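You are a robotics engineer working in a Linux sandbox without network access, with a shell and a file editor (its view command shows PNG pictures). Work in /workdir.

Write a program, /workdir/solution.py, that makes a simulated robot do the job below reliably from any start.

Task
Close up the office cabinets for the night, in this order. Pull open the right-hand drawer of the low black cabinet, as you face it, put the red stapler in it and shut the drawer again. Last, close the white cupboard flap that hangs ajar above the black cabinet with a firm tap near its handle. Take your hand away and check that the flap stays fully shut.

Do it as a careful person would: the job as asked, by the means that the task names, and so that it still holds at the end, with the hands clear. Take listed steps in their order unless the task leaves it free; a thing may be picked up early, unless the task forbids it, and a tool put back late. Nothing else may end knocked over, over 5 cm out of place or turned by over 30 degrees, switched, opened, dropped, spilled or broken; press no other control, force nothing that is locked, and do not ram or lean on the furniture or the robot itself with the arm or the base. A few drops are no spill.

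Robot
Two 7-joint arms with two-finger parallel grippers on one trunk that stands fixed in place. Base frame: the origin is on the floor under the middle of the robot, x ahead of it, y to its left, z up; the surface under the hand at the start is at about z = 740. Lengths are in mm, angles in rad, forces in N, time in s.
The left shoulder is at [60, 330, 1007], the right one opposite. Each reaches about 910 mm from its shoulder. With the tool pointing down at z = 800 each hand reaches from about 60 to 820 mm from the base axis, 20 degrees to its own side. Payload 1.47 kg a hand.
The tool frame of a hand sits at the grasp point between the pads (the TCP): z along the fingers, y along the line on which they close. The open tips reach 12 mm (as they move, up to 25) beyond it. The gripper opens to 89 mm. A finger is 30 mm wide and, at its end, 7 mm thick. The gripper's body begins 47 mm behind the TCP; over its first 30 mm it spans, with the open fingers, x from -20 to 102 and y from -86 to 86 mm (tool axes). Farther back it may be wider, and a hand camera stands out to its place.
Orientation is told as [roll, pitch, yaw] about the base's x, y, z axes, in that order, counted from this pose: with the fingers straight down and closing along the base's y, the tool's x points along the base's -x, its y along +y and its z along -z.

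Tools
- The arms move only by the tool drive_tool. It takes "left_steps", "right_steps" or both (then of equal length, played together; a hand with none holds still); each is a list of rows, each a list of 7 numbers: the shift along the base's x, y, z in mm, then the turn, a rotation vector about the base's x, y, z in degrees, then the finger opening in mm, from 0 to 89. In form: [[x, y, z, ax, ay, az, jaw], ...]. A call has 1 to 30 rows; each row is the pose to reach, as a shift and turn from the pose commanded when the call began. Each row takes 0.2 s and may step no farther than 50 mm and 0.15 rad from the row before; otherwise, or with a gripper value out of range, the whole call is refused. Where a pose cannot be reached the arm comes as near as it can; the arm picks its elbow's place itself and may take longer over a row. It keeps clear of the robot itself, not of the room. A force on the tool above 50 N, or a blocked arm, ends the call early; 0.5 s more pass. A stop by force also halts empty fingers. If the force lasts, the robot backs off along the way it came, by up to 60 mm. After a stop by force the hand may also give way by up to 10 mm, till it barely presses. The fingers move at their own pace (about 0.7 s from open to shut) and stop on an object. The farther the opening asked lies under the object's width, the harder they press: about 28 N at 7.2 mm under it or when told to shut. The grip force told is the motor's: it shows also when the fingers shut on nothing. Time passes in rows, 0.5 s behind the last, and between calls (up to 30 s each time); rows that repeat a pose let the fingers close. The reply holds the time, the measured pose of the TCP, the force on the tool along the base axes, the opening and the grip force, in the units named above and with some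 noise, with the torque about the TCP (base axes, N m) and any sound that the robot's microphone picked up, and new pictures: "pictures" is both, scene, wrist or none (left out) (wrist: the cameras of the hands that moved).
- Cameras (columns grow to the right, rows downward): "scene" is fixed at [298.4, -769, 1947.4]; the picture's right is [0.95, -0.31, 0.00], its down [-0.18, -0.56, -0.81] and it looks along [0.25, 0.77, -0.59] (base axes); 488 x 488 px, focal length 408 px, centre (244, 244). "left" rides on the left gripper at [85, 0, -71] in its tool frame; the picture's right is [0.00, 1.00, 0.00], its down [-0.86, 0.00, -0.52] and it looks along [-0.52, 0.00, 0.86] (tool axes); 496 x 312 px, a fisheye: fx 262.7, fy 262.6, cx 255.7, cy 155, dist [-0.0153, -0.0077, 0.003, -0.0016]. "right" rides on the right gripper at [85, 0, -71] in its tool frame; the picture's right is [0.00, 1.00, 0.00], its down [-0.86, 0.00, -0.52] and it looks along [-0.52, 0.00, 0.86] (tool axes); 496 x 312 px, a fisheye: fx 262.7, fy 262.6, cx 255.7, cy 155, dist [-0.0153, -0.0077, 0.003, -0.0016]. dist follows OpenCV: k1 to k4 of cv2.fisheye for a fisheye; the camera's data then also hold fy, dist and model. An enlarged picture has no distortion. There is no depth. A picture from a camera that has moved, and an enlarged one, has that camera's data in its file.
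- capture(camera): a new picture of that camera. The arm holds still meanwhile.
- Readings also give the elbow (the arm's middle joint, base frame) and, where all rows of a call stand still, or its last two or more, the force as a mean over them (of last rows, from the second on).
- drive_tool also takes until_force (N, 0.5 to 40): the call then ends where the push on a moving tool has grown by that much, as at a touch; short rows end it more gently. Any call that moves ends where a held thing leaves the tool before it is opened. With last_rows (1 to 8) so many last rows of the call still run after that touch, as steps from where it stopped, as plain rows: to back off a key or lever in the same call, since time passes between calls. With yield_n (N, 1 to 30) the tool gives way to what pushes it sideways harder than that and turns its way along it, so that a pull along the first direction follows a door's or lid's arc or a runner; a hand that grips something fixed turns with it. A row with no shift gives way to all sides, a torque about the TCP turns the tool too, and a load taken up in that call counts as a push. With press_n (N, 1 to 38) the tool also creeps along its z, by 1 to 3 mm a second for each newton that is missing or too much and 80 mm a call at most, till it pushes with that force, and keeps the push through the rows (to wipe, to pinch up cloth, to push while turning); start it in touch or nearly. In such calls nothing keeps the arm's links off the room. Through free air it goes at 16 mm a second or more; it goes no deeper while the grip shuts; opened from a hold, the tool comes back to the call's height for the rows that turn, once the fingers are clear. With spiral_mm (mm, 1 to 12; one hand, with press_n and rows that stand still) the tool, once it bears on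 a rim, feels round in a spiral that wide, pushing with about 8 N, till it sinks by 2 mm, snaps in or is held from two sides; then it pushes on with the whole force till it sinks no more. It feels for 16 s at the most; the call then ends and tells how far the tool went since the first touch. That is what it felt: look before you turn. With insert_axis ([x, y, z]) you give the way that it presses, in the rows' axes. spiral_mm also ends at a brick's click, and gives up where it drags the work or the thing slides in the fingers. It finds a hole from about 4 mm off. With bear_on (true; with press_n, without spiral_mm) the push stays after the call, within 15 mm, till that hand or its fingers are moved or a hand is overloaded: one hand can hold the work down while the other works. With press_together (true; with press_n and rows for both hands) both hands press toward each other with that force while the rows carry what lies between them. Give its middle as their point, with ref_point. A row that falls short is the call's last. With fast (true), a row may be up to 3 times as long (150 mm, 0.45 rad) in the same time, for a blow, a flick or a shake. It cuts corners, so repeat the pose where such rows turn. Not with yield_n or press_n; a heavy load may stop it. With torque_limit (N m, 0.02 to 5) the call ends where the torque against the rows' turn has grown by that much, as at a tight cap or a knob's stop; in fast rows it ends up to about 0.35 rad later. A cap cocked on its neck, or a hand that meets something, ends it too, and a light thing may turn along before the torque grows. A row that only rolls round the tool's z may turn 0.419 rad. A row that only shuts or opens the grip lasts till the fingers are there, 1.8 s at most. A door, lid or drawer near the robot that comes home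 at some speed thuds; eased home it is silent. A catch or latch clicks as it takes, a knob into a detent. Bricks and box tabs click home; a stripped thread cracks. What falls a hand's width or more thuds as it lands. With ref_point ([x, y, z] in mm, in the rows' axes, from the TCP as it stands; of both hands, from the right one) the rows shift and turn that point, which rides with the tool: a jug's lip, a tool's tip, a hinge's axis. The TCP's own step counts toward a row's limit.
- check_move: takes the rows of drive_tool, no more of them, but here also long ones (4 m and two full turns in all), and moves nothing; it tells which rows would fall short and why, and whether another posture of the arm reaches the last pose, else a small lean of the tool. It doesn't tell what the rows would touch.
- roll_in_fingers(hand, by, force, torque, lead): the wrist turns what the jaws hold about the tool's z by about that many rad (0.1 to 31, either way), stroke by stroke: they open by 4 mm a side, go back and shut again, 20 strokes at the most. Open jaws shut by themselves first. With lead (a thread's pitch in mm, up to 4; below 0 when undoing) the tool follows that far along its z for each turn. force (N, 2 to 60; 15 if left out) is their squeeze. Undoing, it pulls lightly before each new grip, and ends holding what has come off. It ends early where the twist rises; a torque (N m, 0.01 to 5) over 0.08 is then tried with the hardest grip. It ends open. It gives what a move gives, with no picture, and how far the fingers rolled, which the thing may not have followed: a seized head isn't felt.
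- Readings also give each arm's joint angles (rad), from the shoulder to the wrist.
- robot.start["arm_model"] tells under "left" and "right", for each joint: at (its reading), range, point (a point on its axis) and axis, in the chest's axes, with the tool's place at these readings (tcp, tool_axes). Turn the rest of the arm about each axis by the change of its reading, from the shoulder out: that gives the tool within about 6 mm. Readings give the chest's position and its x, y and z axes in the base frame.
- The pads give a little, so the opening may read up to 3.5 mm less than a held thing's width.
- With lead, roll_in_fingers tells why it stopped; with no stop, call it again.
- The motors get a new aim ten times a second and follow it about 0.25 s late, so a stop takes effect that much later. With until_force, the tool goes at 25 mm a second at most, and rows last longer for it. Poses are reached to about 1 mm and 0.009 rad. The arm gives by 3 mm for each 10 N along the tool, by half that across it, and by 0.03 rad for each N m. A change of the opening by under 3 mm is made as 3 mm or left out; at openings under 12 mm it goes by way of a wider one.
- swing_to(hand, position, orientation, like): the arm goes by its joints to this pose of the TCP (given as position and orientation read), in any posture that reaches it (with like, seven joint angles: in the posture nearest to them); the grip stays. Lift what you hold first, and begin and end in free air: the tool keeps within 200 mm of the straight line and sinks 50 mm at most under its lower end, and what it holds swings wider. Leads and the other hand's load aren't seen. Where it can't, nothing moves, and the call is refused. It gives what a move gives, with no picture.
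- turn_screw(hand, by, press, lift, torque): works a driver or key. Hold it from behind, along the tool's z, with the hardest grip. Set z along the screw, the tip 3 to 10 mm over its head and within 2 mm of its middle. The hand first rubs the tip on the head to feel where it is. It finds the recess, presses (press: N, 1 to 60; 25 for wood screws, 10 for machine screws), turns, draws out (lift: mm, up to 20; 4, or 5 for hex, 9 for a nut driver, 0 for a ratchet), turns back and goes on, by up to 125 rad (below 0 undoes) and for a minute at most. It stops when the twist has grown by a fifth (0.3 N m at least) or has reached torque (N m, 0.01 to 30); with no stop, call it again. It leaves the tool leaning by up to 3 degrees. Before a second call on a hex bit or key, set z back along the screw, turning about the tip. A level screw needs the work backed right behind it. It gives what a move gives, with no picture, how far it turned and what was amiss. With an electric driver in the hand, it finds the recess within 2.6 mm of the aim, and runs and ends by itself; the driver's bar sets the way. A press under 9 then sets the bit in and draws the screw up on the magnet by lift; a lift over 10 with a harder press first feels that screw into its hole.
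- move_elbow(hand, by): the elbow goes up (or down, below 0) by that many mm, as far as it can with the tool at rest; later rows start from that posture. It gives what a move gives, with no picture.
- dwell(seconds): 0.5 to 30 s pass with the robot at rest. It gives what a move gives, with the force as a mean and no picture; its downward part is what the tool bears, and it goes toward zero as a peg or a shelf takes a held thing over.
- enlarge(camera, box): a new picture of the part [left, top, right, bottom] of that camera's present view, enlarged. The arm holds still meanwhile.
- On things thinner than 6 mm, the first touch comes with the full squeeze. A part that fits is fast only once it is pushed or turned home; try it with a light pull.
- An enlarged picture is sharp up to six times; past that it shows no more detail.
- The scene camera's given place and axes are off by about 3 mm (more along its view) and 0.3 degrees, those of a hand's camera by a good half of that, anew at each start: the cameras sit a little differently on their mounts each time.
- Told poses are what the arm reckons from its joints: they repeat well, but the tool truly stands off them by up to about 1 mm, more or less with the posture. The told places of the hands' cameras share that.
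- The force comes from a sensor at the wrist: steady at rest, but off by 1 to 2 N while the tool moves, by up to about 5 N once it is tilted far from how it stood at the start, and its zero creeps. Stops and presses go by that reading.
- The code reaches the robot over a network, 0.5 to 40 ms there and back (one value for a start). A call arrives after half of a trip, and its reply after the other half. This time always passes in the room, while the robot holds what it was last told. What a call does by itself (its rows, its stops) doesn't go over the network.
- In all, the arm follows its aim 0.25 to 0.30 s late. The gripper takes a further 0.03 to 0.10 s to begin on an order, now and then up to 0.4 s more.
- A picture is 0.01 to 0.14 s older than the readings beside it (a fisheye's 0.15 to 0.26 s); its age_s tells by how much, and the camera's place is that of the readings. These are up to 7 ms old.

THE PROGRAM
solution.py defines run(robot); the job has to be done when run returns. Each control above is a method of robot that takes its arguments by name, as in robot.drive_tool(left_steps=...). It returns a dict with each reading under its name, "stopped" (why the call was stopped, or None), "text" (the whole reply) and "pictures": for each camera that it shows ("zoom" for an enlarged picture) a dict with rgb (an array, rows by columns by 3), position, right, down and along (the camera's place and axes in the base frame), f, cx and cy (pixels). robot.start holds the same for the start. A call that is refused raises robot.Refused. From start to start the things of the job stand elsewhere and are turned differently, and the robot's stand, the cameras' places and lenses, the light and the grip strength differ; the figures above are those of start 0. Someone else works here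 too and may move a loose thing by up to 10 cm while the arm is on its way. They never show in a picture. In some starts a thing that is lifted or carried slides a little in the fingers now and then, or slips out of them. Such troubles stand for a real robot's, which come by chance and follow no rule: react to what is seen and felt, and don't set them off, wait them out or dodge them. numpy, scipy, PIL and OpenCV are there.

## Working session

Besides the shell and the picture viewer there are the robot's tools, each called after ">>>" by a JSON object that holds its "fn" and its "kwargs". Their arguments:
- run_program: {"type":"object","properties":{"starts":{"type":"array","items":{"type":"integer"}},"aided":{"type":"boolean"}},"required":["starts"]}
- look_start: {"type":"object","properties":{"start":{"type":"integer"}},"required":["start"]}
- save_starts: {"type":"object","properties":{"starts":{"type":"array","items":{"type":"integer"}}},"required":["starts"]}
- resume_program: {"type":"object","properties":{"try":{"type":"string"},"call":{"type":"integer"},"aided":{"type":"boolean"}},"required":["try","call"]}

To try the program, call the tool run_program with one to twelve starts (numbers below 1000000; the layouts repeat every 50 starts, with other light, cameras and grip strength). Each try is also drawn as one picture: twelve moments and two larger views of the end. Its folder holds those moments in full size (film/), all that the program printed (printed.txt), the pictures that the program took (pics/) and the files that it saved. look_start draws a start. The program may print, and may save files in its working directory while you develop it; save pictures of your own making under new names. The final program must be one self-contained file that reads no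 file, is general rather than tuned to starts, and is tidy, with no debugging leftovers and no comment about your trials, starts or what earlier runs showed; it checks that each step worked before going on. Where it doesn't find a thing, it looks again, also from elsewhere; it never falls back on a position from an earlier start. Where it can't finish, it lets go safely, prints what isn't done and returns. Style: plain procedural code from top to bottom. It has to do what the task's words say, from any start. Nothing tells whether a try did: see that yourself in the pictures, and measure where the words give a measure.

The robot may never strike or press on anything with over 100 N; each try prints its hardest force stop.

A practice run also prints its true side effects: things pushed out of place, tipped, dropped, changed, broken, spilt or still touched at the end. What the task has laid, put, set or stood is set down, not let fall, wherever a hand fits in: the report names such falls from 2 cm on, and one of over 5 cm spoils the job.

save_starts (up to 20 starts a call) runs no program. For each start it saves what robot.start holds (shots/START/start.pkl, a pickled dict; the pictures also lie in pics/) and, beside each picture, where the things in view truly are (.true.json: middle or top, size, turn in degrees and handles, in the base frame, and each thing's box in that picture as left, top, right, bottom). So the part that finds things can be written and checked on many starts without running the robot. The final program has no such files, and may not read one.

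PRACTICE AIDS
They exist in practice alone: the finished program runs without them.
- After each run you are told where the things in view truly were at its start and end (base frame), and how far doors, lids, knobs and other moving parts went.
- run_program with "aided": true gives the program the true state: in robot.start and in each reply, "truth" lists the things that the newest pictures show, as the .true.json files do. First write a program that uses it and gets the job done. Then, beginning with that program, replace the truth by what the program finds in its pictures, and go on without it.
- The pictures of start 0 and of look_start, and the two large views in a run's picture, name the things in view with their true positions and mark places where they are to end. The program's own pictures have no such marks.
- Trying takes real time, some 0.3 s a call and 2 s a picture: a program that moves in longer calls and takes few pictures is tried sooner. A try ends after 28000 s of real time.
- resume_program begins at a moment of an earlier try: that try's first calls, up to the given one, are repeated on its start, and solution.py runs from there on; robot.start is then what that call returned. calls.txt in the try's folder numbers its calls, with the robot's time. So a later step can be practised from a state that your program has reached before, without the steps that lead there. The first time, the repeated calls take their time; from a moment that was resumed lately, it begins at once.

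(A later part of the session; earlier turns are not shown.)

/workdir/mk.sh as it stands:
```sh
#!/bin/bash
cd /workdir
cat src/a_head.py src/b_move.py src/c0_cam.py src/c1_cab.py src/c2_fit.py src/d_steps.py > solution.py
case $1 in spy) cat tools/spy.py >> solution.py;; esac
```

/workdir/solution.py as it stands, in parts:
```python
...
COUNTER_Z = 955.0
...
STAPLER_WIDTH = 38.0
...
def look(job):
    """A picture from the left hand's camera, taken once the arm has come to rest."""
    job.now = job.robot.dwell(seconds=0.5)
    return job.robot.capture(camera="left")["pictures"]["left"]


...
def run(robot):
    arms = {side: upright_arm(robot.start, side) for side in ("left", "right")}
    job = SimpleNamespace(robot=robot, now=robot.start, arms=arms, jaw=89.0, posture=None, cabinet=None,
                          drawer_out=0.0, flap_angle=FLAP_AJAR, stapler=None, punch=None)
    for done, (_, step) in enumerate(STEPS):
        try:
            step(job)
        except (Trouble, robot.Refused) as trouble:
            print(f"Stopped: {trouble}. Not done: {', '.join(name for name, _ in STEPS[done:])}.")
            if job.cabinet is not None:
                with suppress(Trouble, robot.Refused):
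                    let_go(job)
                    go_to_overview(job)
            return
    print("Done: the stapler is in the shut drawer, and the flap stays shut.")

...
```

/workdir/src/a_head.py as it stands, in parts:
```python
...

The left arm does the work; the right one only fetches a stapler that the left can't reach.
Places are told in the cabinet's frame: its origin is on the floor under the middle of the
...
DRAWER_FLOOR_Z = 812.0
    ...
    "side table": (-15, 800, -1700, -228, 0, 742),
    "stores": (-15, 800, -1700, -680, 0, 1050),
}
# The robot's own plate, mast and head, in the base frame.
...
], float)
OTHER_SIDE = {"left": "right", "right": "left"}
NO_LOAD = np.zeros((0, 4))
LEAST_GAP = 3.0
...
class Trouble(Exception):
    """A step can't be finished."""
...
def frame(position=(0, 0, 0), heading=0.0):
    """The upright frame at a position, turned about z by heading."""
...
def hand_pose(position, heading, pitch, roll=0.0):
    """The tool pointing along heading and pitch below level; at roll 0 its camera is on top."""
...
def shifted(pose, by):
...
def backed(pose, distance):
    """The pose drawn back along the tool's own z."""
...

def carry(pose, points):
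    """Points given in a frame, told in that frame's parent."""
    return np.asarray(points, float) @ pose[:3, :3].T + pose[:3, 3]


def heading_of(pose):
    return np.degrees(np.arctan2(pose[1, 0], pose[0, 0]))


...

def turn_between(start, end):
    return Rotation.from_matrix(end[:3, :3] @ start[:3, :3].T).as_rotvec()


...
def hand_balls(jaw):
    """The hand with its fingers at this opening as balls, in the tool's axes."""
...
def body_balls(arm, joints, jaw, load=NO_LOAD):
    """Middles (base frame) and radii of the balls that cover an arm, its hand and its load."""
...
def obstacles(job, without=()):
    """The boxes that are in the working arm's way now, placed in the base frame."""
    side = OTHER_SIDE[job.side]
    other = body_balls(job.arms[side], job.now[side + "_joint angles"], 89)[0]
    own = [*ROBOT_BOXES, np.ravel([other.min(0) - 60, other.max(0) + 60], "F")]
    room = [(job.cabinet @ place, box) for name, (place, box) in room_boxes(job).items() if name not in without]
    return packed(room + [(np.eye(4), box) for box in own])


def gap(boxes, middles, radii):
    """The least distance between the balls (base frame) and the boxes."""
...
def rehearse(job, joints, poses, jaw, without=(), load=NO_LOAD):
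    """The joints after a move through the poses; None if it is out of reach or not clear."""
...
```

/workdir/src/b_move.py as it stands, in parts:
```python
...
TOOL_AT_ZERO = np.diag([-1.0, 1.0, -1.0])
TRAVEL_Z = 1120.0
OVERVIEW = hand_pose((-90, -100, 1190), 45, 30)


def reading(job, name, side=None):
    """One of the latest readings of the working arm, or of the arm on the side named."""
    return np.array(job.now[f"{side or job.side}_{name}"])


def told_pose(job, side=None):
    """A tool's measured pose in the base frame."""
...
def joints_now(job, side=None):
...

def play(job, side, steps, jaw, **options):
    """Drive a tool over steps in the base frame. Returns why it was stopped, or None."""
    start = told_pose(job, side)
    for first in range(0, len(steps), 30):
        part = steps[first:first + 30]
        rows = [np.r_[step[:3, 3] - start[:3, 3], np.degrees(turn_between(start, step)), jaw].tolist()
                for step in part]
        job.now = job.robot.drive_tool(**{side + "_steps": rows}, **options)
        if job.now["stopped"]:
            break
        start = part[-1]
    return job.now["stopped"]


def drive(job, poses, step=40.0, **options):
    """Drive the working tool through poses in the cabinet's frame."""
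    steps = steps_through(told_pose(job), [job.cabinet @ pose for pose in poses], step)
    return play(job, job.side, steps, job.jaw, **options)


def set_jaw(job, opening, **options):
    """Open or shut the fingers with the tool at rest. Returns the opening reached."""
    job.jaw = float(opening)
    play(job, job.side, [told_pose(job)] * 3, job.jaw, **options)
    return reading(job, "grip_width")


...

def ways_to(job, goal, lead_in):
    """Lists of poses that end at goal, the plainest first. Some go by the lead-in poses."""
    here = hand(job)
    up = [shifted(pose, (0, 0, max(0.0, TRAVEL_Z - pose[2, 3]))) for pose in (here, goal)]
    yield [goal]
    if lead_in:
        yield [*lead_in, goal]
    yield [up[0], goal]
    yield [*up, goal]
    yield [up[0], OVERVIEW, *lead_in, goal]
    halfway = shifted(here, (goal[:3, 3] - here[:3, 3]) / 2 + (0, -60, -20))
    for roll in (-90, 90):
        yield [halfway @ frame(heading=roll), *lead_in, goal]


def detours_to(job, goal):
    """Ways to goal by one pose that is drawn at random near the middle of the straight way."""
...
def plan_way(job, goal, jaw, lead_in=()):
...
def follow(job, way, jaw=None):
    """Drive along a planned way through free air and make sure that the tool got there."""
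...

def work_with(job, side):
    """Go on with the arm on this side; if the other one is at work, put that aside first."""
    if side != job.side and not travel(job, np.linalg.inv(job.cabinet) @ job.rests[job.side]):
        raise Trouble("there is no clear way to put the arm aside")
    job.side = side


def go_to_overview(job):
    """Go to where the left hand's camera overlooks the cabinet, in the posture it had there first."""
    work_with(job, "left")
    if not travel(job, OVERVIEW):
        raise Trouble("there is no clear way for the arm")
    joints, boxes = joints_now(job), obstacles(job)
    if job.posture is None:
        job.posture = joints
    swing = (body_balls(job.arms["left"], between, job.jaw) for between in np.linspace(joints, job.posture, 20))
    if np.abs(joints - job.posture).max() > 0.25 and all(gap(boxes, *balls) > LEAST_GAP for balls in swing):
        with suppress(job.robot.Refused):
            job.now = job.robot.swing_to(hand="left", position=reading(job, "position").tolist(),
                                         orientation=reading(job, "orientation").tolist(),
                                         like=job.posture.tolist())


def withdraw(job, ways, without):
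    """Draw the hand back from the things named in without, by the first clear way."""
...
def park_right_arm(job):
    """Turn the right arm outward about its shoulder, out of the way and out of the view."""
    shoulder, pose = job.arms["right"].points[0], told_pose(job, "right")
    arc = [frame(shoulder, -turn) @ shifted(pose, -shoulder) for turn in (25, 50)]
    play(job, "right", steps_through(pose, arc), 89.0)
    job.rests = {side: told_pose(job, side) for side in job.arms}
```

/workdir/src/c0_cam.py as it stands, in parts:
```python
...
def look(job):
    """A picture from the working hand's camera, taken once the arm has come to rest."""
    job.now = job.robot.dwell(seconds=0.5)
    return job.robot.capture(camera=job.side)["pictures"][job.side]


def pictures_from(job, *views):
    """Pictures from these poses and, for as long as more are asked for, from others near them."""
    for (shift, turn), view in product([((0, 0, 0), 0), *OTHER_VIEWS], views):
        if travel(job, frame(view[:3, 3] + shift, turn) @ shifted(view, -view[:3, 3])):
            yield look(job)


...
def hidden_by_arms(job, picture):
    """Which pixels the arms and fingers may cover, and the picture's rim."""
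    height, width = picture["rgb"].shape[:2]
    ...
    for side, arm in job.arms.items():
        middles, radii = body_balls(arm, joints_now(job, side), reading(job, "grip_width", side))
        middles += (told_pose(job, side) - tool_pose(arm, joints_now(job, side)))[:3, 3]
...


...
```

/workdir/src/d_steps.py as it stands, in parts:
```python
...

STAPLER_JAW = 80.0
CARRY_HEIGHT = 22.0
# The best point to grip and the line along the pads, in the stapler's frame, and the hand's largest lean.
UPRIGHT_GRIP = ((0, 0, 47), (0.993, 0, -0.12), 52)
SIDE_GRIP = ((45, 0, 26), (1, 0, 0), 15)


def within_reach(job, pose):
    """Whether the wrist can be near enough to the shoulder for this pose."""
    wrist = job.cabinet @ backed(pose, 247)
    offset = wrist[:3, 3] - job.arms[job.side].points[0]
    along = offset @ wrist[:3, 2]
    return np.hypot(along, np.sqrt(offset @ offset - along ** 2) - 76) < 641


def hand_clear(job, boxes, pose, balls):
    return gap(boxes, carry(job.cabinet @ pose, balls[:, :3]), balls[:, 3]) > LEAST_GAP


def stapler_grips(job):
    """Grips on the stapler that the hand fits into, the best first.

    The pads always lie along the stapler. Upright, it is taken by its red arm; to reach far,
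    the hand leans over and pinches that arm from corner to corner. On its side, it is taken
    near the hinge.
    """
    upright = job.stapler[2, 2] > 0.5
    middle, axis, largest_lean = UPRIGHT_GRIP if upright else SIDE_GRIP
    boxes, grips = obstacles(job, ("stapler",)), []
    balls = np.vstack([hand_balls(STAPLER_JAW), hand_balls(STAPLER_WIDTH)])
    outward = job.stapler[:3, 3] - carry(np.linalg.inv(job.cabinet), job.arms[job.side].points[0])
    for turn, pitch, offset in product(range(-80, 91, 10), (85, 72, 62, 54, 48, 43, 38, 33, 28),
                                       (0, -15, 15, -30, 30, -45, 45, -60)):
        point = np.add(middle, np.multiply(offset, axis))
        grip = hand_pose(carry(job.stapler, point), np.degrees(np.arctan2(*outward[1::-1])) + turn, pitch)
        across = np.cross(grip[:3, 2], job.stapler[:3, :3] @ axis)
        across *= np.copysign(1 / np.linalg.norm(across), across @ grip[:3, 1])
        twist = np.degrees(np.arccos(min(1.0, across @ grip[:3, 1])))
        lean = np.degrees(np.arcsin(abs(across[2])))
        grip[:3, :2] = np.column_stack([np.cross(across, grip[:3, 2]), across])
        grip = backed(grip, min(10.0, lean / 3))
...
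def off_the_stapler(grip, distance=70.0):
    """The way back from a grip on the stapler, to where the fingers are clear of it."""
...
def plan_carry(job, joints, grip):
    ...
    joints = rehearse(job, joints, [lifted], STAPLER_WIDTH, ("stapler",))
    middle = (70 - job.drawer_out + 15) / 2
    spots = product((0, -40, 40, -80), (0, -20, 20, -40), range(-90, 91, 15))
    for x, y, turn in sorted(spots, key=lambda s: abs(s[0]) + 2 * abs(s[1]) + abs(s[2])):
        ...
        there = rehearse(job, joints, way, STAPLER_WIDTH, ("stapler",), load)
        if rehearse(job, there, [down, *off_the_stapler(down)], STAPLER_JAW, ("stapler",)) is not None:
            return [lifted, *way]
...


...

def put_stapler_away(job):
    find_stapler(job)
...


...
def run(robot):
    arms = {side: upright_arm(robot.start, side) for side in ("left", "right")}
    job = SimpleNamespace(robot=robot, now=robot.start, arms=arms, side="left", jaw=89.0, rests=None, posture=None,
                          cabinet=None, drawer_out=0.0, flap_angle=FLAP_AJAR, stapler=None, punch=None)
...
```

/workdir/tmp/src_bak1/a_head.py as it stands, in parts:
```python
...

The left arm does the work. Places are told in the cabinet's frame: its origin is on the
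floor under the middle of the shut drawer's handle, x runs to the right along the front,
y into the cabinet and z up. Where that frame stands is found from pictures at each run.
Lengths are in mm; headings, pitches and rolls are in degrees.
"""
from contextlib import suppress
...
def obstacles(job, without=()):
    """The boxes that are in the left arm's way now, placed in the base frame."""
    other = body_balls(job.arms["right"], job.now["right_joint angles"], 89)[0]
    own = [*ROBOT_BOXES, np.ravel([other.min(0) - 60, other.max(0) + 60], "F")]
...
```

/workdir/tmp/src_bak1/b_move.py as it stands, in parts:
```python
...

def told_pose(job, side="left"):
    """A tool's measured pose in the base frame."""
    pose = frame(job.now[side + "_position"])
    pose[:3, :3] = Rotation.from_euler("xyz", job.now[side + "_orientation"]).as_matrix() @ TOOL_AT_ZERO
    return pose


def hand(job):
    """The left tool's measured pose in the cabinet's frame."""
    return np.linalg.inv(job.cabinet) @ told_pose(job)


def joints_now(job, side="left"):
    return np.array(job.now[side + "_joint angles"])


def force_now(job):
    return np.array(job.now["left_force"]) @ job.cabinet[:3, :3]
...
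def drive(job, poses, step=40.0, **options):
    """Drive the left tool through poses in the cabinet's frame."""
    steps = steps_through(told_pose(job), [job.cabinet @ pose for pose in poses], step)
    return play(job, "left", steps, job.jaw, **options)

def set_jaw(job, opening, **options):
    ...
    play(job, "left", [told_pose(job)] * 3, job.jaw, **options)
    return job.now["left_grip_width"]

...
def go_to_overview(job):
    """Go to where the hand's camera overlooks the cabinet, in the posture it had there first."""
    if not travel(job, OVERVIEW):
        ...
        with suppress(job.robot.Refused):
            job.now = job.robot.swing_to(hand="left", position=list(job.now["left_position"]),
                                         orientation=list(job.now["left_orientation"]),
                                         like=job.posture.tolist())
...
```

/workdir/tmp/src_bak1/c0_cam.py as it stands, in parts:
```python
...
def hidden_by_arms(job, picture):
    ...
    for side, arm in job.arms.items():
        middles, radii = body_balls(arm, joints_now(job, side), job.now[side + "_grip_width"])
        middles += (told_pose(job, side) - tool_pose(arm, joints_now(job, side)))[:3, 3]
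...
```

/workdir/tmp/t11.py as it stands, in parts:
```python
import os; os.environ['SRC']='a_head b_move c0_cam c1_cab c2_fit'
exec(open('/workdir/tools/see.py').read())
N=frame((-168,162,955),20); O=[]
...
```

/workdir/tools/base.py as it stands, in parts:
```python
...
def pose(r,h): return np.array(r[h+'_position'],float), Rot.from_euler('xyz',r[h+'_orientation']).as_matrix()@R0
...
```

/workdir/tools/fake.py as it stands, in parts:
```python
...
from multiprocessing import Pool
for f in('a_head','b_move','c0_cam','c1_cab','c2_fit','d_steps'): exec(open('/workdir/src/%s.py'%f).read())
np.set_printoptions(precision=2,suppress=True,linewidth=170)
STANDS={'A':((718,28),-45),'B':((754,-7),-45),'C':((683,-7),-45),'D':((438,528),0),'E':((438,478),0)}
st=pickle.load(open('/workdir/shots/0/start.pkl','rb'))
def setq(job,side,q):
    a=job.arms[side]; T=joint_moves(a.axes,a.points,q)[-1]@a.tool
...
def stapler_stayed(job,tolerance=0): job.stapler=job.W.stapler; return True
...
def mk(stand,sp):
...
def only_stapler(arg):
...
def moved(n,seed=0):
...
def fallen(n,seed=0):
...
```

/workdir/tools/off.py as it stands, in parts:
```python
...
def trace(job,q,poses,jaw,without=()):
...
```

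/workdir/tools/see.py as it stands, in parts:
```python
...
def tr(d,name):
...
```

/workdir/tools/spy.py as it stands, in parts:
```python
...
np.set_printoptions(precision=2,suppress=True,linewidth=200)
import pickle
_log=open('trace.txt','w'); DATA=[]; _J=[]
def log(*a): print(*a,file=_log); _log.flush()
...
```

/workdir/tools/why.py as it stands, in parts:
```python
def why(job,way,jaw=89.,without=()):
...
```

```bash
cd /workdir; export OMP_NUM_THREADS=1; python3 - <<'E'
def sub(f,a,b,n=1):
    f='/workdir/'+f; s=open(f).read(); assert a in s,(f,a); open(f,'w').write(s.replace(a,b,n))
B='src/b_move.py'
sub(B,'''    job.rests = {side: told_pose(job, side) for side in job.arms}
''','')
sub(B,'''OVERVIEW = hand_pose((-90, -100, 1190), 45, 30)
''','''OVERVIEW = hand_pose((-90, -100, 1190), 45, 30)
# Where a hand waits while the other one works, in the base frame.
ASIDE = {"left": hand_pose((470, 440, 1180), 15, 45), "right": hand_pose((470, -440, 1180), -15, 45)}
''')
sub(B,'''def work_with(''','''def aside(job):
    return np.linalg.inv(job.cabinet) @ ASIDE[job.side]


def work_with(''')
sub(B,'np.linalg.inv(job.cabinet) @ job.rests[job.side]','aside(job)')
D='src/d_steps.py'
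sub(D,' rests=None,','')
sub(D,'''        if rehearse(job, there, [down, *off_the_stapler(down)], STAPLER_JAW, ("stapler",)) is not None:''','''        back = [*off_the_stapler(down), at_travel_height(off_the_stapler(down)[-1]), home]
        if rehearse(job, there, [down, *back], STAPLER_JAW, ("stapler",)) is not None:''')
sub(D,'''    middle = (70 - job.drawer_out + 15) / 2
''','''    middle, home = (70 - job.drawer_out + 15) / 2, OVERVIEW if job.side == "left" else aside(job)
''')
sub(B,'''    up = [shifted(pose, (0, 0, max(0.0, TRAVEL_Z - pose[2, 3]))) for pose in (here, goal)]
''','''    up = [at_travel_height(here), at_travel_height(goal)]
''')
sub(B,'''def ways_to(''','''def at_travel_height(pose):
    return shifted(pose, (0, 0, max(0.0, TRAVEL_Z - pose[2, 3])))


def ways_to(''')
E
time python3 tools/fake.py moved 450; time python3 tools/fake.py fallen 120
```

```text
('6A', (21, 263, 66), 'the stapler is out of reach', 0, [])
('7B', (86, 140, 110), 'the stapler is out of reach', 0, [])
('7B', (79, 145, 107), 'the stapler is out of reach', 0, [])
('21B', (63, 174, -41), 'the stapler is out of reach', 0, [])
('7B', (96, 85, 132), 'there is no clear way for the arm', 1, [('r', 'lean51', 'pitch38', 'x-18')])
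('7B', (51, 178, 135), 'the stapler is out of reach', 1, [])
('18A', (25, 264, 51), 'the stapler is out of reach', 0, [])
('3B', (12, 212, -158), 'the stapler is out of reach', 0, [])
('7B', (64, 181, 112), 'the stapler is out of reach', 0, [])
('21B', (-15, 197, -6), 'the stapler is out of reach', 0, [])
('12A', (128, 127, 94), 'there is no clear way for the arm', 1, [('r', 'lean27', 'pitch33', 'x-52')])
('25B', (23, 212, -146), 'the stapler is out of reach', 0, [])
('22B', (12, 193, 67), 'the stapler is out of reach', 0, [])
('7B', (78, 150, 136), 'the stapler is out of reach', 0, [])
('25B', (42, 220, -119), 'the stapler is out of reach', 0, [])
('7B', (103, 102, 117), 'there is no clear way for the arm', 1, [('r', 'lean43', 'pitch38', 'x-51')])
moved 434 of 450 max time 2
('7B', (64, 107, 101, 90), 'the stapler is out of reach', 0, [])
('10A', (44, 89, 127, -90), 'the stapler is out of reach', 0, [])
('12A', (48, 101, 112, -90), 'the stapler is out of reach', 1, [])
('19A', (39, 65, -49, 90), 'the stapler is out of reach', 0, [])
('2A', (7, 172, -13, -90), 'the stapler is out of reach', 0, [])
('7B', (32, 92, 121, -90), 'the stapler is out of reach', 0, [])
('12A', (33, 93, 117, 90), 'ok', 1, [('r', 'lean15', 'pitch38', 'x-4')])
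('15A', (30, 163, -173, -90), 'the stapler is out of reach', 0, [])
('18A', (-8, 166, 20, 90), 'the stapler is out of reach', 0, [])
('19A', (41, 125, -71, -90), 'the stapler is out of reach', 1, [])
('21B', (-1, 115, -14, 90), 'the stapler is out of reach', 0, [])
('28C', (52, 139, 91, 90), 'ok', 1, [('r', 'lean11', 'pitch33', 'x27')])
('7B', (46, 95, 116, 90), 'the stapler is out of reach', 0, [])
('10A', (59, 95, 143, -90), 'the stapler is out of reach', 0, [])
('12A', (77, 102, 111, 90), 'the stapler is out of reach', 0, [])
('19A', (37, 104, -75, 90), 'there is no clear way for the arm', 1, [('r', 'lean3', 'pitch48', 'x46')])
('28C', (49, 116, 101, -90), 'ok', 1, [('r', 'lean13', 'pitch38', 'x41')])
('7B', (66, 98, 114, -90), 'the stapler is out of reach', 0, [])
('10A', (36, 105, 137, -90), 'the stapler is out of reach', 0, [])
('12A', (66, 122, 108, -90), 'the stapler is out of reach', 0, [])
('19A', (45, 87, -67, 90), 'there is no clear way for the arm', 1, [('r', 'lean11', 'pitch48', 'x47')])
fallen 102 of 120 max time 1
real	1m28.173s
user	2m49.075s
sys	0m0.146s

real	0m22.090s
user	0m42.160s
sys	0m0.149s
```

```bash
cd /workdir; export OMP_NUM_THREADS=1; python3 - <<'E'
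__name__='x'; exec(open('/workdir/tools/fake.py').read()); exec(open('/workdir/tools/why.py').read())
_t=travel
def travel(job,goal):
    r=_t(job,goal); print(job.side,goal[:3,3].round(),r,joints_now(job).round(1))
    if not r:
        for w in chain(ways_to(job,goal,()),islice(detours_to(job,goal),2)): print('  ',why(job,w))
    return r
for a in[('7B',STANDS['B'],(96,85,132)),('19A',STANDS['A'],(37,104,-75,90))]: print(only_stapler(a))
E
```

```text
left [ -90. -100. 1190.] True [ 1.2  0.1 -0.5  1.7 -0.9  0.7  1.2]
left [ -90. -100. 1190.] True [ 1.2  0.1 -0.5  1.7 -0.9  0.7  1.2]
left [-517.  115. 1180.] True [ 0.9 -1.  -0.6  2.3 -1.   1.1  0.7]
right [ 105. -507. 1180.] True [ 2.   0.9 -2.6  2.3  0.9  1.  -0.6]
left [ -90. -100. 1190.] False [ 0.9 -1.  -0.6  2.3 -1.   1.1  0.7]
   ('gap 15/20', 'other arm', 'ball', 34, array([ 1.2, -0.2, -0.6,  1.9, -1. ,  0.7,  1.3]))
   ('gap 16/21', 'other arm', 'ball', 34, array([ 1.2, -0.2, -0.6,  1.9, -1. ,  0.7,  1.3]))
   ('gap 16/22', 'other arm', 'ball', 34, array([ 1.2, -0.2, -0.6,  1.9, -1. ,  0.7,  1.3]))
   ('gap 16/22', 'other arm', 'ball', 34, array([ 1.2, -0.2, -0.6,  1.9, -1. ,  0.7,  1.3]))
   ('gap 30/41', 'other arm', 'ball', 17, array([ 0.8, -0.1, -0.1,  1.9, -1. ,  0.9,  2. ]))
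   ('gap 29/37', 'other arm', 'ball', 34, array([ 1.4, -0.2, -0.7,  1.9, -0.9,  0.8,  0.6]))
   ('gap 16/21', 'other arm', 'ball', 34, array([ 1.1, -0.2, -0.5,  1.9, -1. ,  0.8,  1.2]))
   turn
('7B', (96, 85, 132), 'there is no clear way for the arm', 1, [('r', 'lean51', 'pitch38', 'x-18')])
left [ -90. -100. 1190.] True [ 0.9 -0.1 -0.3  1.9 -1.1  0.7  1.3]
left [ -90. -100. 1190.] True [ 0.9 -0.1 -0.3  1.9 -1.1  0.7  1.3]
left [-467.  116. 1180.] True [ 0.7 -1.  -0.6  2.3 -0.9  1.   0.7]
right [ 156. -506. 1180.] True [ 2.3  0.8 -2.7  2.4  0.6  0.8 -0.5]
left [ -90. -100. 1190.] False [ 0.7 -1.  -0.6  2.3 -0.9  1.   0.7]
   ('gap 17/18', 'other arm', 'ball', 34, array([ 0.9, -0.1, -0.3,  1.9, -1.1,  0.7,  1.3]))
   ('gap 18/19', 'other arm', 'ball', 34, array([ 0.9, -0.1, -0.3,  1.9, -1.1,  0.7,  1.3]))
   ('gap 18/20', 'other arm', 'ball', 34, array([ 0.9, -0.1, -0.3,  1.9, -1.1,  0.7,  1.3]))
   ('gap 18/20', 'other arm', 'ball', 34, array([ 0.9, -0.1, -0.3,  1.9, -1.1,  0.7,  1.3]))
   ('gap 38/41', 'other arm', 'ball', 34, array([ 0.6, -0.1,  0.1,  1.9, -1. ,  0.7,  1.5]))
   ('gap 35/37', 'other arm', 'ball', 34, array([ 1.1, -0.1, -0.4,  1.9, -1. ,  0.7,  1.2]))
   ('gap 18/19', 'other arm', 'ball', 34, array([ 0.9, -0.1, -0.2,  1.9, -1.1,  0.7,  1.3]))
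   turn
('19A', (37, 104, -75, 90), 'there is no clear way for the arm', 1, [('r', 'lean3', 'pitch48', 'x46')])
```

```bash
cd /workdir; export OMP_NUM_THREADS=1; cat > tmp/t13.py <<'E'
__name__='x'; exec(open('/workdir/tools/fake.py').read())
def grips(job,offs,swivels,pitches,lift,L):
    upright = job.stapler[2, 2] > 0.5
    middle, axis, largest_lean = UPRIGHT_GRIP if upright else SIDE_GRIP
    largest_lean=L[0] if upright else L[1]
    boxes= obstacles(job, ("stapler",)); balls = np.vstack([hand_balls(STAPLER_JAW), hand_balls(STAPLER_WIDTH)])
    outward = job.stapler[:3, 3] - carry(np.linalg.inv(job.cabinet), job.arms[job.side].points[0])
    for sw,turn, pitch, offset in product(swivels,range(-40, 41, 10), pitches,offs):
        point = np.add((0,*middle[1:]), np.multiply(offset, axis))
        grip = hand_pose(carry(job.stapler, point), np.degrees(np.arctan2(*outward[1::-1])) + turn, pitch)
        across = np.cross(grip[:3, 2], frame(heading=sw)[:3,:3]@job.stapler[:3, :3] @ axis)
        across *= np.copysign(1 / np.linalg.norm(across), across @ grip[:3, 1])
        lean = np.degrees(np.arcsin(abs(across[2])))
        if lean>largest_lean: continue
        grip[:3, :2] = np.column_stack([np.cross(across, grip[:3, 2]), across])
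        grip = backed(grip, min(10.0, lean / 3))
        lowest = (carry(grip, balls[:, :3])[:, 2] - balls[:, 3]).min()
        grip = shifted(grip, (0, 0, 0 if upright else max(0.0, COUNTER_Z + 4 - lowest)))
        if within_reach(job, shifted(grip, (0, 0, lift))) and hand_clear(job, boxes, grip, hand_balls(STAPLER_JAW)): return True
    return False
P=(85,72,62,54,48,43,38,33,28)
V={'base':((0,-15,15,-30,30,-45,45),(0,),P,22,(52,15)),'ends':((0,-30,30,-45,45,-62,62),(0,),P+(23,),22,(52,15)),'ends,lean':((0,-30,30,-45,45,-62,62),(0,),P+(23,),22,(58,22)),
   'sw15':((0,-30,30,-45,45),(0,15,-15),P,22,(52,15)),'sw25':((0,-30,30,-45,45),(0,25,-25),P,22,(52,15)),'ends+sw15':((0,-30,30,-45,45,-62,62),(0,15,-15),P+(23,),22,(52,20)),'ends+sw25':((0,-30,30,-45,45,-62,62),(0,25,-25),P+(23,),22,(52,20))}
def test(a):
    job=mk(a[1],a[2]); park_right_arm(job); job.drawer_out=296
    if grips(job,*V['base']): return None
    r=[grips(job,*v) for v in V.values()]
    job.side='right'; job.now['left_joint angles']=st['left_joint angles']
    return a[0],np.round(a[2]),np.array(r,int),np.array([grips(job,*V[k]) for k in('base','ends')],int)
print(list(V))
for L in(moved(900),fallen(240)):
    with Pool() as PL: R=[r for r in PL.map(test,L) if r]
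    print(len(L),len(R),'left solves',sum(r[2] for r in R),'right',sum(r[3] for r in R),'ends either',sum(r[2][1]|r[3][1] for r in R))
E
sed -i "s/^__name__='x'; exec(open('\/workdir\/tools\/fake.py').read())/exec(open('\/workdir\/tools\/fake.py').read().split('if __name__')[0])/" tmp/t13.py; time python3 tmp/t13.py
```

```text
['base', 'ends', 'ends,lean', 'sw15', 'sw25', 'ends+sw15', 'ends+sw25']
900 26 left solves [ 0  8 11 12 11 14 14] right [6 7] ends either 13
240 41 left solves [ 0  0 11 13 23 21 30] right [21 23] ends either 23
real	0m39.124s
user	1m10.839s
sys	0m0.132s
```

```bash
cd /workdir; export OMP_NUM_THREADS=1; cp -r src tmp/src_twoarm; python3 - <<'E'
def sub(f,a,b,n=1):
    f='/workdir/'+f; s=open(f).read(); assert a in s,(f,a); open(f,'w').write(s.replace(a,b,n))
def cut(f,a,b,new=''):
    f='/workdir/'+f; s=open(f).read(); i=s.index(a); j=s.index(b,i); open(f,'w').write(s[:i]+new+s[j:])
A='src/a_head.py'
cut(A,'The left arm does','"""\nfrom','''The left arm does the work. Places are told in the cabinet's frame: its origin is on the
floor under the middle of the shut drawer's handle, x runs to the right along the front,
y into the cabinet and z up. Where that frame stands is found from pictures at each run.
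Lengths are in mm; headings, pitches and rolls are in degrees.
''')
sub(A,'''    "stores": (-15, 800, -1700, -680, 0, 1050),
''','')
sub(A,'OTHER_SIDE = {"left": "right", "right": "left"}\n','')
sub(A,'''in the working arm's way now, placed in the base frame."""
    side = OTHER_SIDE[job.side]
    other = body_balls(job.arms[side], job.now[side + "_joint angles"], 89)[0]''','''in the left arm's way now, placed in the base frame."""
    other = body_balls(job.arms["right"], job.now["right_joint angles"], 89)[0]''')
sub(A,'job.arms[job.side]','job.arms["left"]')
cut(A,'def heading_of','def turn_between')
B='src/b_move.py'
cut(B,'# Where a hand waits','\n\ndef reading')
cut(B,'def reading','def play','''def told_pose(job, side="left"):
    """A tool's measured pose in the base frame."""
    pose = frame(job.now[side + "_position"])
    pose[:3, :3] = Rotation.from_euler("xyz", job.now[side + "_orientation"]).as_matrix() @ TOOL_AT_ZERO
    return pose


def hand(job):
    """The left tool's measured pose in the cabinet's frame."""
    return np.linalg.inv(job.cabinet) @ told_pose(job)


def joints_now(job, side="left"):
    return np.array(job.now[side + "_joint angles"])


''')
sub(B,'Drive the working tool','Drive the left tool')
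sub(B,'play(job, job.side,','play(job, "left",',9)
sub(B,'reading(job, "grip_width")','job.now["left_grip_width"]')
cut(B,'def aside','def go_to_overview')
sub(B,'    work_with(job, "left")\n','')
sub(B,"where the left hand's camera","where the hand's camera")
sub(B,'reading(job, "position").tolist()','list(job.now["left_position"])'); sub(B,'reading(job, "orientation").tolist()','list(job.now["left_orientation"])')
C='src/c0_cam.py'
sub(C,"from the working hand's camera","from the left hand's camera")
sub(C,'capture(camera=job.side)["pictures"][job.side]','capture(camera="left")["pictures"]["left"]')
sub(C,'reading(job, "grip_width", side)','job.now[side + "_grip_width"]')
D='src/d_steps.py'
sub(D,'play(job, job.side,','play(job, "left",'); sub(D,' side="left",','')
sub(D,'''jaw=89.0, posture=None,
                          cabinet=None, drawer_out=0.0,''','''jaw=89.0, posture=None, cabinet=None,
                          drawer_out=0.0,''')
cut(D,'STAPLER_JAW =','def put_stapler_away','''STAPLER_JAW = 80.0
CARRY_HEIGHT = 22.0
# The best point to grip and the line along the pads, in the stapler's frame, and the hand's largest lean.
UPRIGHT_GRIP = ((0, 0, 47), (0.993, 0, -0.12), 52)
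SIDE_GRIP = ((45, 0, 26), (1, 0, 0), 18)


def within_reach(job, pose):
    """Whether the wrist can be near enough to the shoulder for this pose."""
    wrist = job.cabinet @ backed(pose, 247)
    offset = wrist[:3, 3] - job.arms["left"].points[0]
    along = offset @ wrist[:3, 2]
    return np.hypot(along, np.sqrt(offset @ offset - along ** 2) - 76) < 641


def hand_clear(job, boxes, pose, balls):
    return gap(boxes, carry(job.cabinet @ pose, balls[:, :3]), balls[:, 3]) > LEAST_GAP


def stapler_grips(job, swivel):
    """Grips that the hand fits into, the best first, each with the stapler's pose once it is gripped.

    The pads lie along the stapler, or askew by swivel, so that they turn it as they close.
    Upright, it is taken by its red arm; to reach far, the hand leans over and pinches that
    arm from corner to corner. On its side, it is taken near the hinge.
    """
    upright = job.stapler[2, 2] > 0.5
    best, axis, largest_lean = UPRIGHT_GRIP if upright else SIDE_GRIP
    outward = job.stapler[:3, 3] - carry(np.linalg.inv(job.cabinet), job.arms["left"].points[0])
    balls, grips = np.vstack([hand_balls(STAPLER_JAW), hand_balls(STAPLER_WIDTH)]), []
    for x, turn, pitch in product(range(-60, 61, 15), range(-80, 91, 10), (85, 72, 62, 54, 48, 43, 38, 33, 28, 23)):
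        point = carry(job.stapler, np.add(best, np.multiply(x - best[0], axis)))
        held = turned_about(job.stapler, point, swivel)
        grip = hand_pose(point, np.degrees(np.arctan2(*outward[1::-1])) + turn, pitch)
        across = np.cross(grip[:3, 2], held[:3, :3] @ axis)
        across *= np.copysign(1 / np.linalg.norm(across), across @ grip[:3, 1])
        twist = np.degrees(np.arccos(min(1.0, across @ grip[:3, 1])))
        lean = np.degrees(np.arcsin(abs(across[2])))
        grip[:3, :2] = np.column_stack([np.cross(across, grip[:3, 2]), across])
        grip = backed(grip, min(10.0, lean / 3))
        lowest = (carry(grip, balls[:, :3])[:, 2] - balls[:, 3]).min()
        grip = shifted(grip, (0, 0, 0 if upright else max(0.0, COUNTER_Z + 4 - lowest)))
        if lean < largest_lean and within_reach(job, shifted(grip, (0, 0, CARRY_HEIGHT))):
            cost = (lean ** 2 / 30 + abs(x - best[0]) + 10 * max(0, abs(x) - 45) + max(0, 60 - pitch)
                    + twist / 6 + abs(turn) / 10)
            grips.append((cost, grip, held))
    grips.sort(key=lambda entry: entry[0])
    boxes = obstacles(job, ("stapler",))
    return ((grip, held) for _, grip, held in grips if hand_clear(job, boxes, grip, hand_balls(STAPLER_JAW)))


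def stapler_balls(in_hand):
    """The stapler as balls in the tool's axes, from its pose in those axes."""
    middles = list(product(np.linspace(-58, 58, 6), [0], (24, 42)))
    return np.c_[carry(in_hand, middles), np.full(len(middles), 24)]


def off_the_stapler(grip, distance=70.0):
    """The way back from a grip on the stapler, to where the fingers are clear of it."""
    return [backed(grip, distance / 2), shifted(backed(grip, distance), (0, 0, distance / 3.5))]


def plan_carry(job, joints, grip, held):
    """The poses that take the stapler, held like this, to just above the drawer's floor; or None."""
    load, balls = stapler_balls(np.linalg.inv(grip) @ held), hand_balls(STAPLER_JAW)
    boxes = obstacles(job, ("stapler", "drawer floor"))
    lifted = shifted(grip, (0, 0, CARRY_HEIGHT))
    joints = rehearse(job, joints, [lifted], STAPLER_WIDTH, ("stapler",))
    middle = (70 - job.drawer_out + 15) / 2
    spots = product((0, -40, 40, -80), (0, -20, 20, -40), range(-90, 91, 15))
    for x, y, turn in sorted(spots, key=lambda s: abs(s[0]) + 2 * abs(s[1]) + abs(s[2])):
        down = frame((x, middle + y, DRAWER_FLOOR_Z), turn) @ shifted(grip, (*-held[:2, 3], -COUNTER_Z))
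        if not (within_reach(job, down) and hand_clear(job, boxes, down, balls + (0, 0, 0, 6))
                and hand_clear(job, boxes, shifted(down, (0, 0, 60)), load + (0, 0, 0, 20))
                and hand_clear(job, boxes, shifted(down, (0, 0, 110)), load + (0, 0, 0, 20))):
            continue
        way = [shifted(down, (0, 0, lifted[2, 3] - down[2, 3])), shifted(down, (0, 0, 40))]
        there = rehearse(job, joints, way, STAPLER_WIDTH, ("stapler",), load)
        back = [*off_the_stapler(down), at_travel_height(off_the_stapler(down)[-1]), OVERVIEW]
        if rehearse(job, there, [down, *back], STAPLER_JAW, ("stapler",)) is not None:
            return [lifted, *way]
    return None


def plan_stapler(job):
    """A way to the stapler, a grip by which it can be carried into the drawer, and its pose in that grip."""
    for swivel in (0, 13, -13, 25, -25):
        for grip, held in islice(stapler_grips(job, swivel), 60):
            near, ready = off_the_stapler(grip)
            way, joints = plan_way(job, ready, STAPLER_JAW)
            joints = rehearse(job, joints, [near, grip], STAPLER_JAW, ("stapler",))
            if joints is not None and plan_carry(job, joints, grip, held):
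                return way, grip, np.linalg.inv(grip) @ held
    raise Trouble("the stapler is out of reach")


def holding_stapler(job):
    return job.jaw == 0 and 25 < job.now["left_grip_width"] < 68


def take_stapler(job, grip, in_hand):
    """Close in on the stapler, looking before each step, and grip it. True if it is held as planned."""
    on_stapler = np.linalg.inv(job.stapler) @ grip
    for distance in (35, 0):
        if not stapler_stayed(job) or drive(job, [backed(job.stapler @ on_stapler, distance)], until_force=4):
            return False
    if not stapler_stayed(job):
        return False
    set_jaw(job, 0)
    job.stapler = hand(job) @ in_hand
    return holding_stapler(job) and stapler_stayed(job, tolerance=30.0)


def let_go(job):
    """Lower the stapler, if it is held, till it rests; then open the fingers and draw back."""
    if holding_stapler(job):
        drive(job, [shifted(hand(job), (0, 0, DRAWER_FLOOR_Z + 15 - hand(job)[2, 3]))], 10.0, until_force=4)
    set_jaw(job, STAPLER_JAW)
    withdraw(job, [off_the_stapler(hand(job), distance) for distance in (70, 50, 30)], ("stapler",))


def move_stapler(job):
    """One go at taking the stapler and setting it down in the drawer."""
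    way, grip, in_hand = plan_stapler(job)
    follow(job, way, STAPLER_JAW)
    if take_stapler(job, grip, in_hand):
        for pose in plan_carry(job, joints_now(job), hand(job), job.stapler) or ():
            if drive(job, [pose], 25.0) or not holding_stapler(job):
                break
        job.stapler = hand(job) @ in_hand
    let_go(job)


''')
sub(A,'def carry(','''def turned_about(pose, point, angle):
    """The pose turned about the upright line through a point."""
    return frame(point, angle) @ shifted(pose, -point)


def carry(''')
sub(B,'frame(shoulder, -turn) @ shifted(pose, -shoulder)','turned_about(pose, shoulder, -turn)')
sub(C,'frame(view[:3, 3] + shift, turn) @ shifted(view, -view[:3, 3])','shifted(turned_about(view, view[:3, 3], turn), shift)')
H='''def heading_of(pose): return np.degrees(np.arctan2(pose[1, 0], pose[0, 0]))
'''
sub('tools/spy.py','import pickle\n','import pickle\n'+H); sub('tools/see.py','def tr(',H+'def tr('); sub('tools/fake.py','def setq',H+'def setq'); open('/workdir/tools/dev.py','a').write(H)
sub('tools/spy.py','job.side','"left"',99)
E
time python3 tools/fake.py known 30 v;  time python3 tools/fake.py moved 450; time python3 tools/fake.py fallen 120
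```

```text
(0, (82, 68, 178), 'ok', 1, [('l', 'lean4', 'pitch48', 'x1')])
(1, (3, 106, 20), 'ok', 1, [('l', 'lean5', 'pitch54', 'x-1')])
(2, (10, 177, -2), 'ok', 1, [('l', 'lean18', 'pitch54', 'x-3')])
(3, (55, 126, -147), 'ok', 1, [('l', 'lean3', 'pitch38', 'x1')])
(4, (2, 64, 4), 'ok', 1, [('l', 'lean1', 'pitch72', 'x-0')])
(5, (1, 133, -11), 'ok', 2, [('l', 'lean4', 'pitch72', 'x-0')])
(6, (7, 170, 59), 'ok', 1, [('l', 'lean6', 'pitch54', 'x-1')])
(7, (49, 88, 113), 'ok', 1, [('l', 'lean42', 'pitch48', 'x-0')])
(8, (62, 86, -131), 'ok', 1, [('l', 'lean3', 'pitch54', 'x1')])
(9, (34, 181, 178), 'ok', 1, [('l', 'lean18', 'pitch48', 'x4')])
(10, (48, 126, 136), 'ok', 1, [('l', 'lean31', 'pitch54', 'x3')])
(11, (51, 120, 52), 'ok', 1, [('l', 'lean1', 'pitch54', 'x-0')])
(12, (60, 114, 111), 'ok', 1, [('l', 'lean36', 'pitch54', 'x-2')])
(13, (0, 212, -2), 'ok', 3, [('l', 'lean28', 'pitch62', 'x-1')])
(14, (35, 112, -24), 'ok', 1, [('l', 'lean16', 'pitch54', 'x-3')])
(15, (54, 158, -170), 'ok', 1, [('l', 'lean7', 'pitch48', 'x2')])
(16, (47, 69, -173), 'ok', 1, [('l', 'lean2', 'pitch54', 'x0')])
(17, (13, 75, -15), 'ok', 1, [('l', 'lean0', 'pitch62', 'x-0')])
(18, (2, 183, 25), 'ok', 1, [('l', 'lean20', 'pitch54', 'x-4')])
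(19, (47, 132, -63), 'ok', 1, [('l', 'lean35', 'pitch54', 'x1')])
(20, (38, 103, -128), 'ok', 1, [('l', 'lean4', 'pitch62', 'x1')])
(21, (-1, 116, -26), 'ok', 1, [('l', 'lean28', 'pitch54', 'x-4')])
(22, (32, 139, 44), 'ok', 1, [('l', 'lean8', 'pitch43', 'x-2')])
(23, (41, 133, 41), 'ok', 1, [('l', 'lean2', 'pitch54', 'x-1')])
(24, (41, 67, -150), 'ok', 1, [('l', 'lean1', 'pitch72', 'x0')])
(25, (66, 144, -126), 'ok', 1, [('l', 'lean10', 'pitch33', 'x18')])
(26, (50, 106, -86), 'ok', 1, [('l', 'lean0', 'pitch72', 'x0')])
(27, (54, 112, -11), 'ok', 1, [('l', 'lean7', 'pitch48', 'x-2')])
(28, (54, 173, 90), 'ok', 1, [('l', 'lean28', 'pitch48', 'x-5')])
(29, (44, 147, 12), 'ok', 1, [('l', 'lean1', 'pitch72', 'x-0')])
known 30 of 30 max time 3
('7B', (86, 140, 110), 'the stapler is out of reach', 1, [])
('7B', (79, 145, 107), 'the stapler is out of reach', 1, [])
('21B', (63, 174, -41), 'the stapler is out of reach', 1, [])
('7B', (51, 178, 135), 'the stapler is out of reach', 1, [])
('18A', (25, 264, 51), 'the stapler is out of reach', 1, [])
('7B', (64, 181, 112), 'the stapler is out of reach', 1, [])
('21B', (-15, 197, -6), 'the stapler is out of reach', 1, [])
('7B', (78, 150, 136), 'the stapler is out of reach', 1, [])
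('7B', (103, 102, 117), 'the stapler is out of reach', 1, [])
moved 441 of 450 max time 2
('7B', (64, 107, 101, 90), 'the stapler is out of reach', 1, [])
('7B', (32, 92, 121, -90), 'the stapler is out of reach', 1, [])
('7B', (46, 95, 116, 90), 'the stapler is out of reach', 1, [])
('12A', (77, 102, 111, 90), 'the stapler is out of reach', 1, [])
('7B', (66, 98, 114, -90), 'the stapler is out of reach', 1, [])
('12A', (66, 122, 108, -90), 'the stapler is out of reach', 2, [])
fallen 114 of 120 max time 2
real	0m13.929s
user	0m26.176s
sys	0m0.102s

real	1m39.888s
user	3m17.178s
sys	0m0.136s

real	0m28.847s
user	0m56.559s
sys	0m0.121s
```

```bash
cd /workdir; ./mk.sh spy; cat > tools/rep.py <<'E'
import sys,glob,re
for f in sorted(glob.glob('/workdir/runs/%s*/trace.txt'%sys.argv[1])):
    L=open(f).read().split('\n'); o=[]
    for l in L:
        if l.startswith('find_stapler'): o.append('find'+re.sub(r"', 'punch.*?\)",'',l.split('(',1)[-1]).split('; handle')[0].replace('TRUE stapler','|').replace('  ',' ') if 'TROUBLE' not in l else l)
        elif l.startswith('stapler_stayed') and 'False' in l: o.append('MOVED'+l.split()[1])
        elif 'left the tool' in l: o.append('SLIP')
        elif l.startswith(('measure_drawer','measure_flap')): o.append(l[8]+l.split()[2])
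        elif l.startswith('joint_width') and float(l.split()[2])>.5: o.append('jw%.1f'%float(l.split()[2]))
        elif 'passed its limit' in l: o.append('50N')
        elif 'hardest press' in l and 'PRESS' not in o: o.append('PRESS')
    print(f.split('/')[-2],' '.join(o))
E
```

```text
(no output)
```

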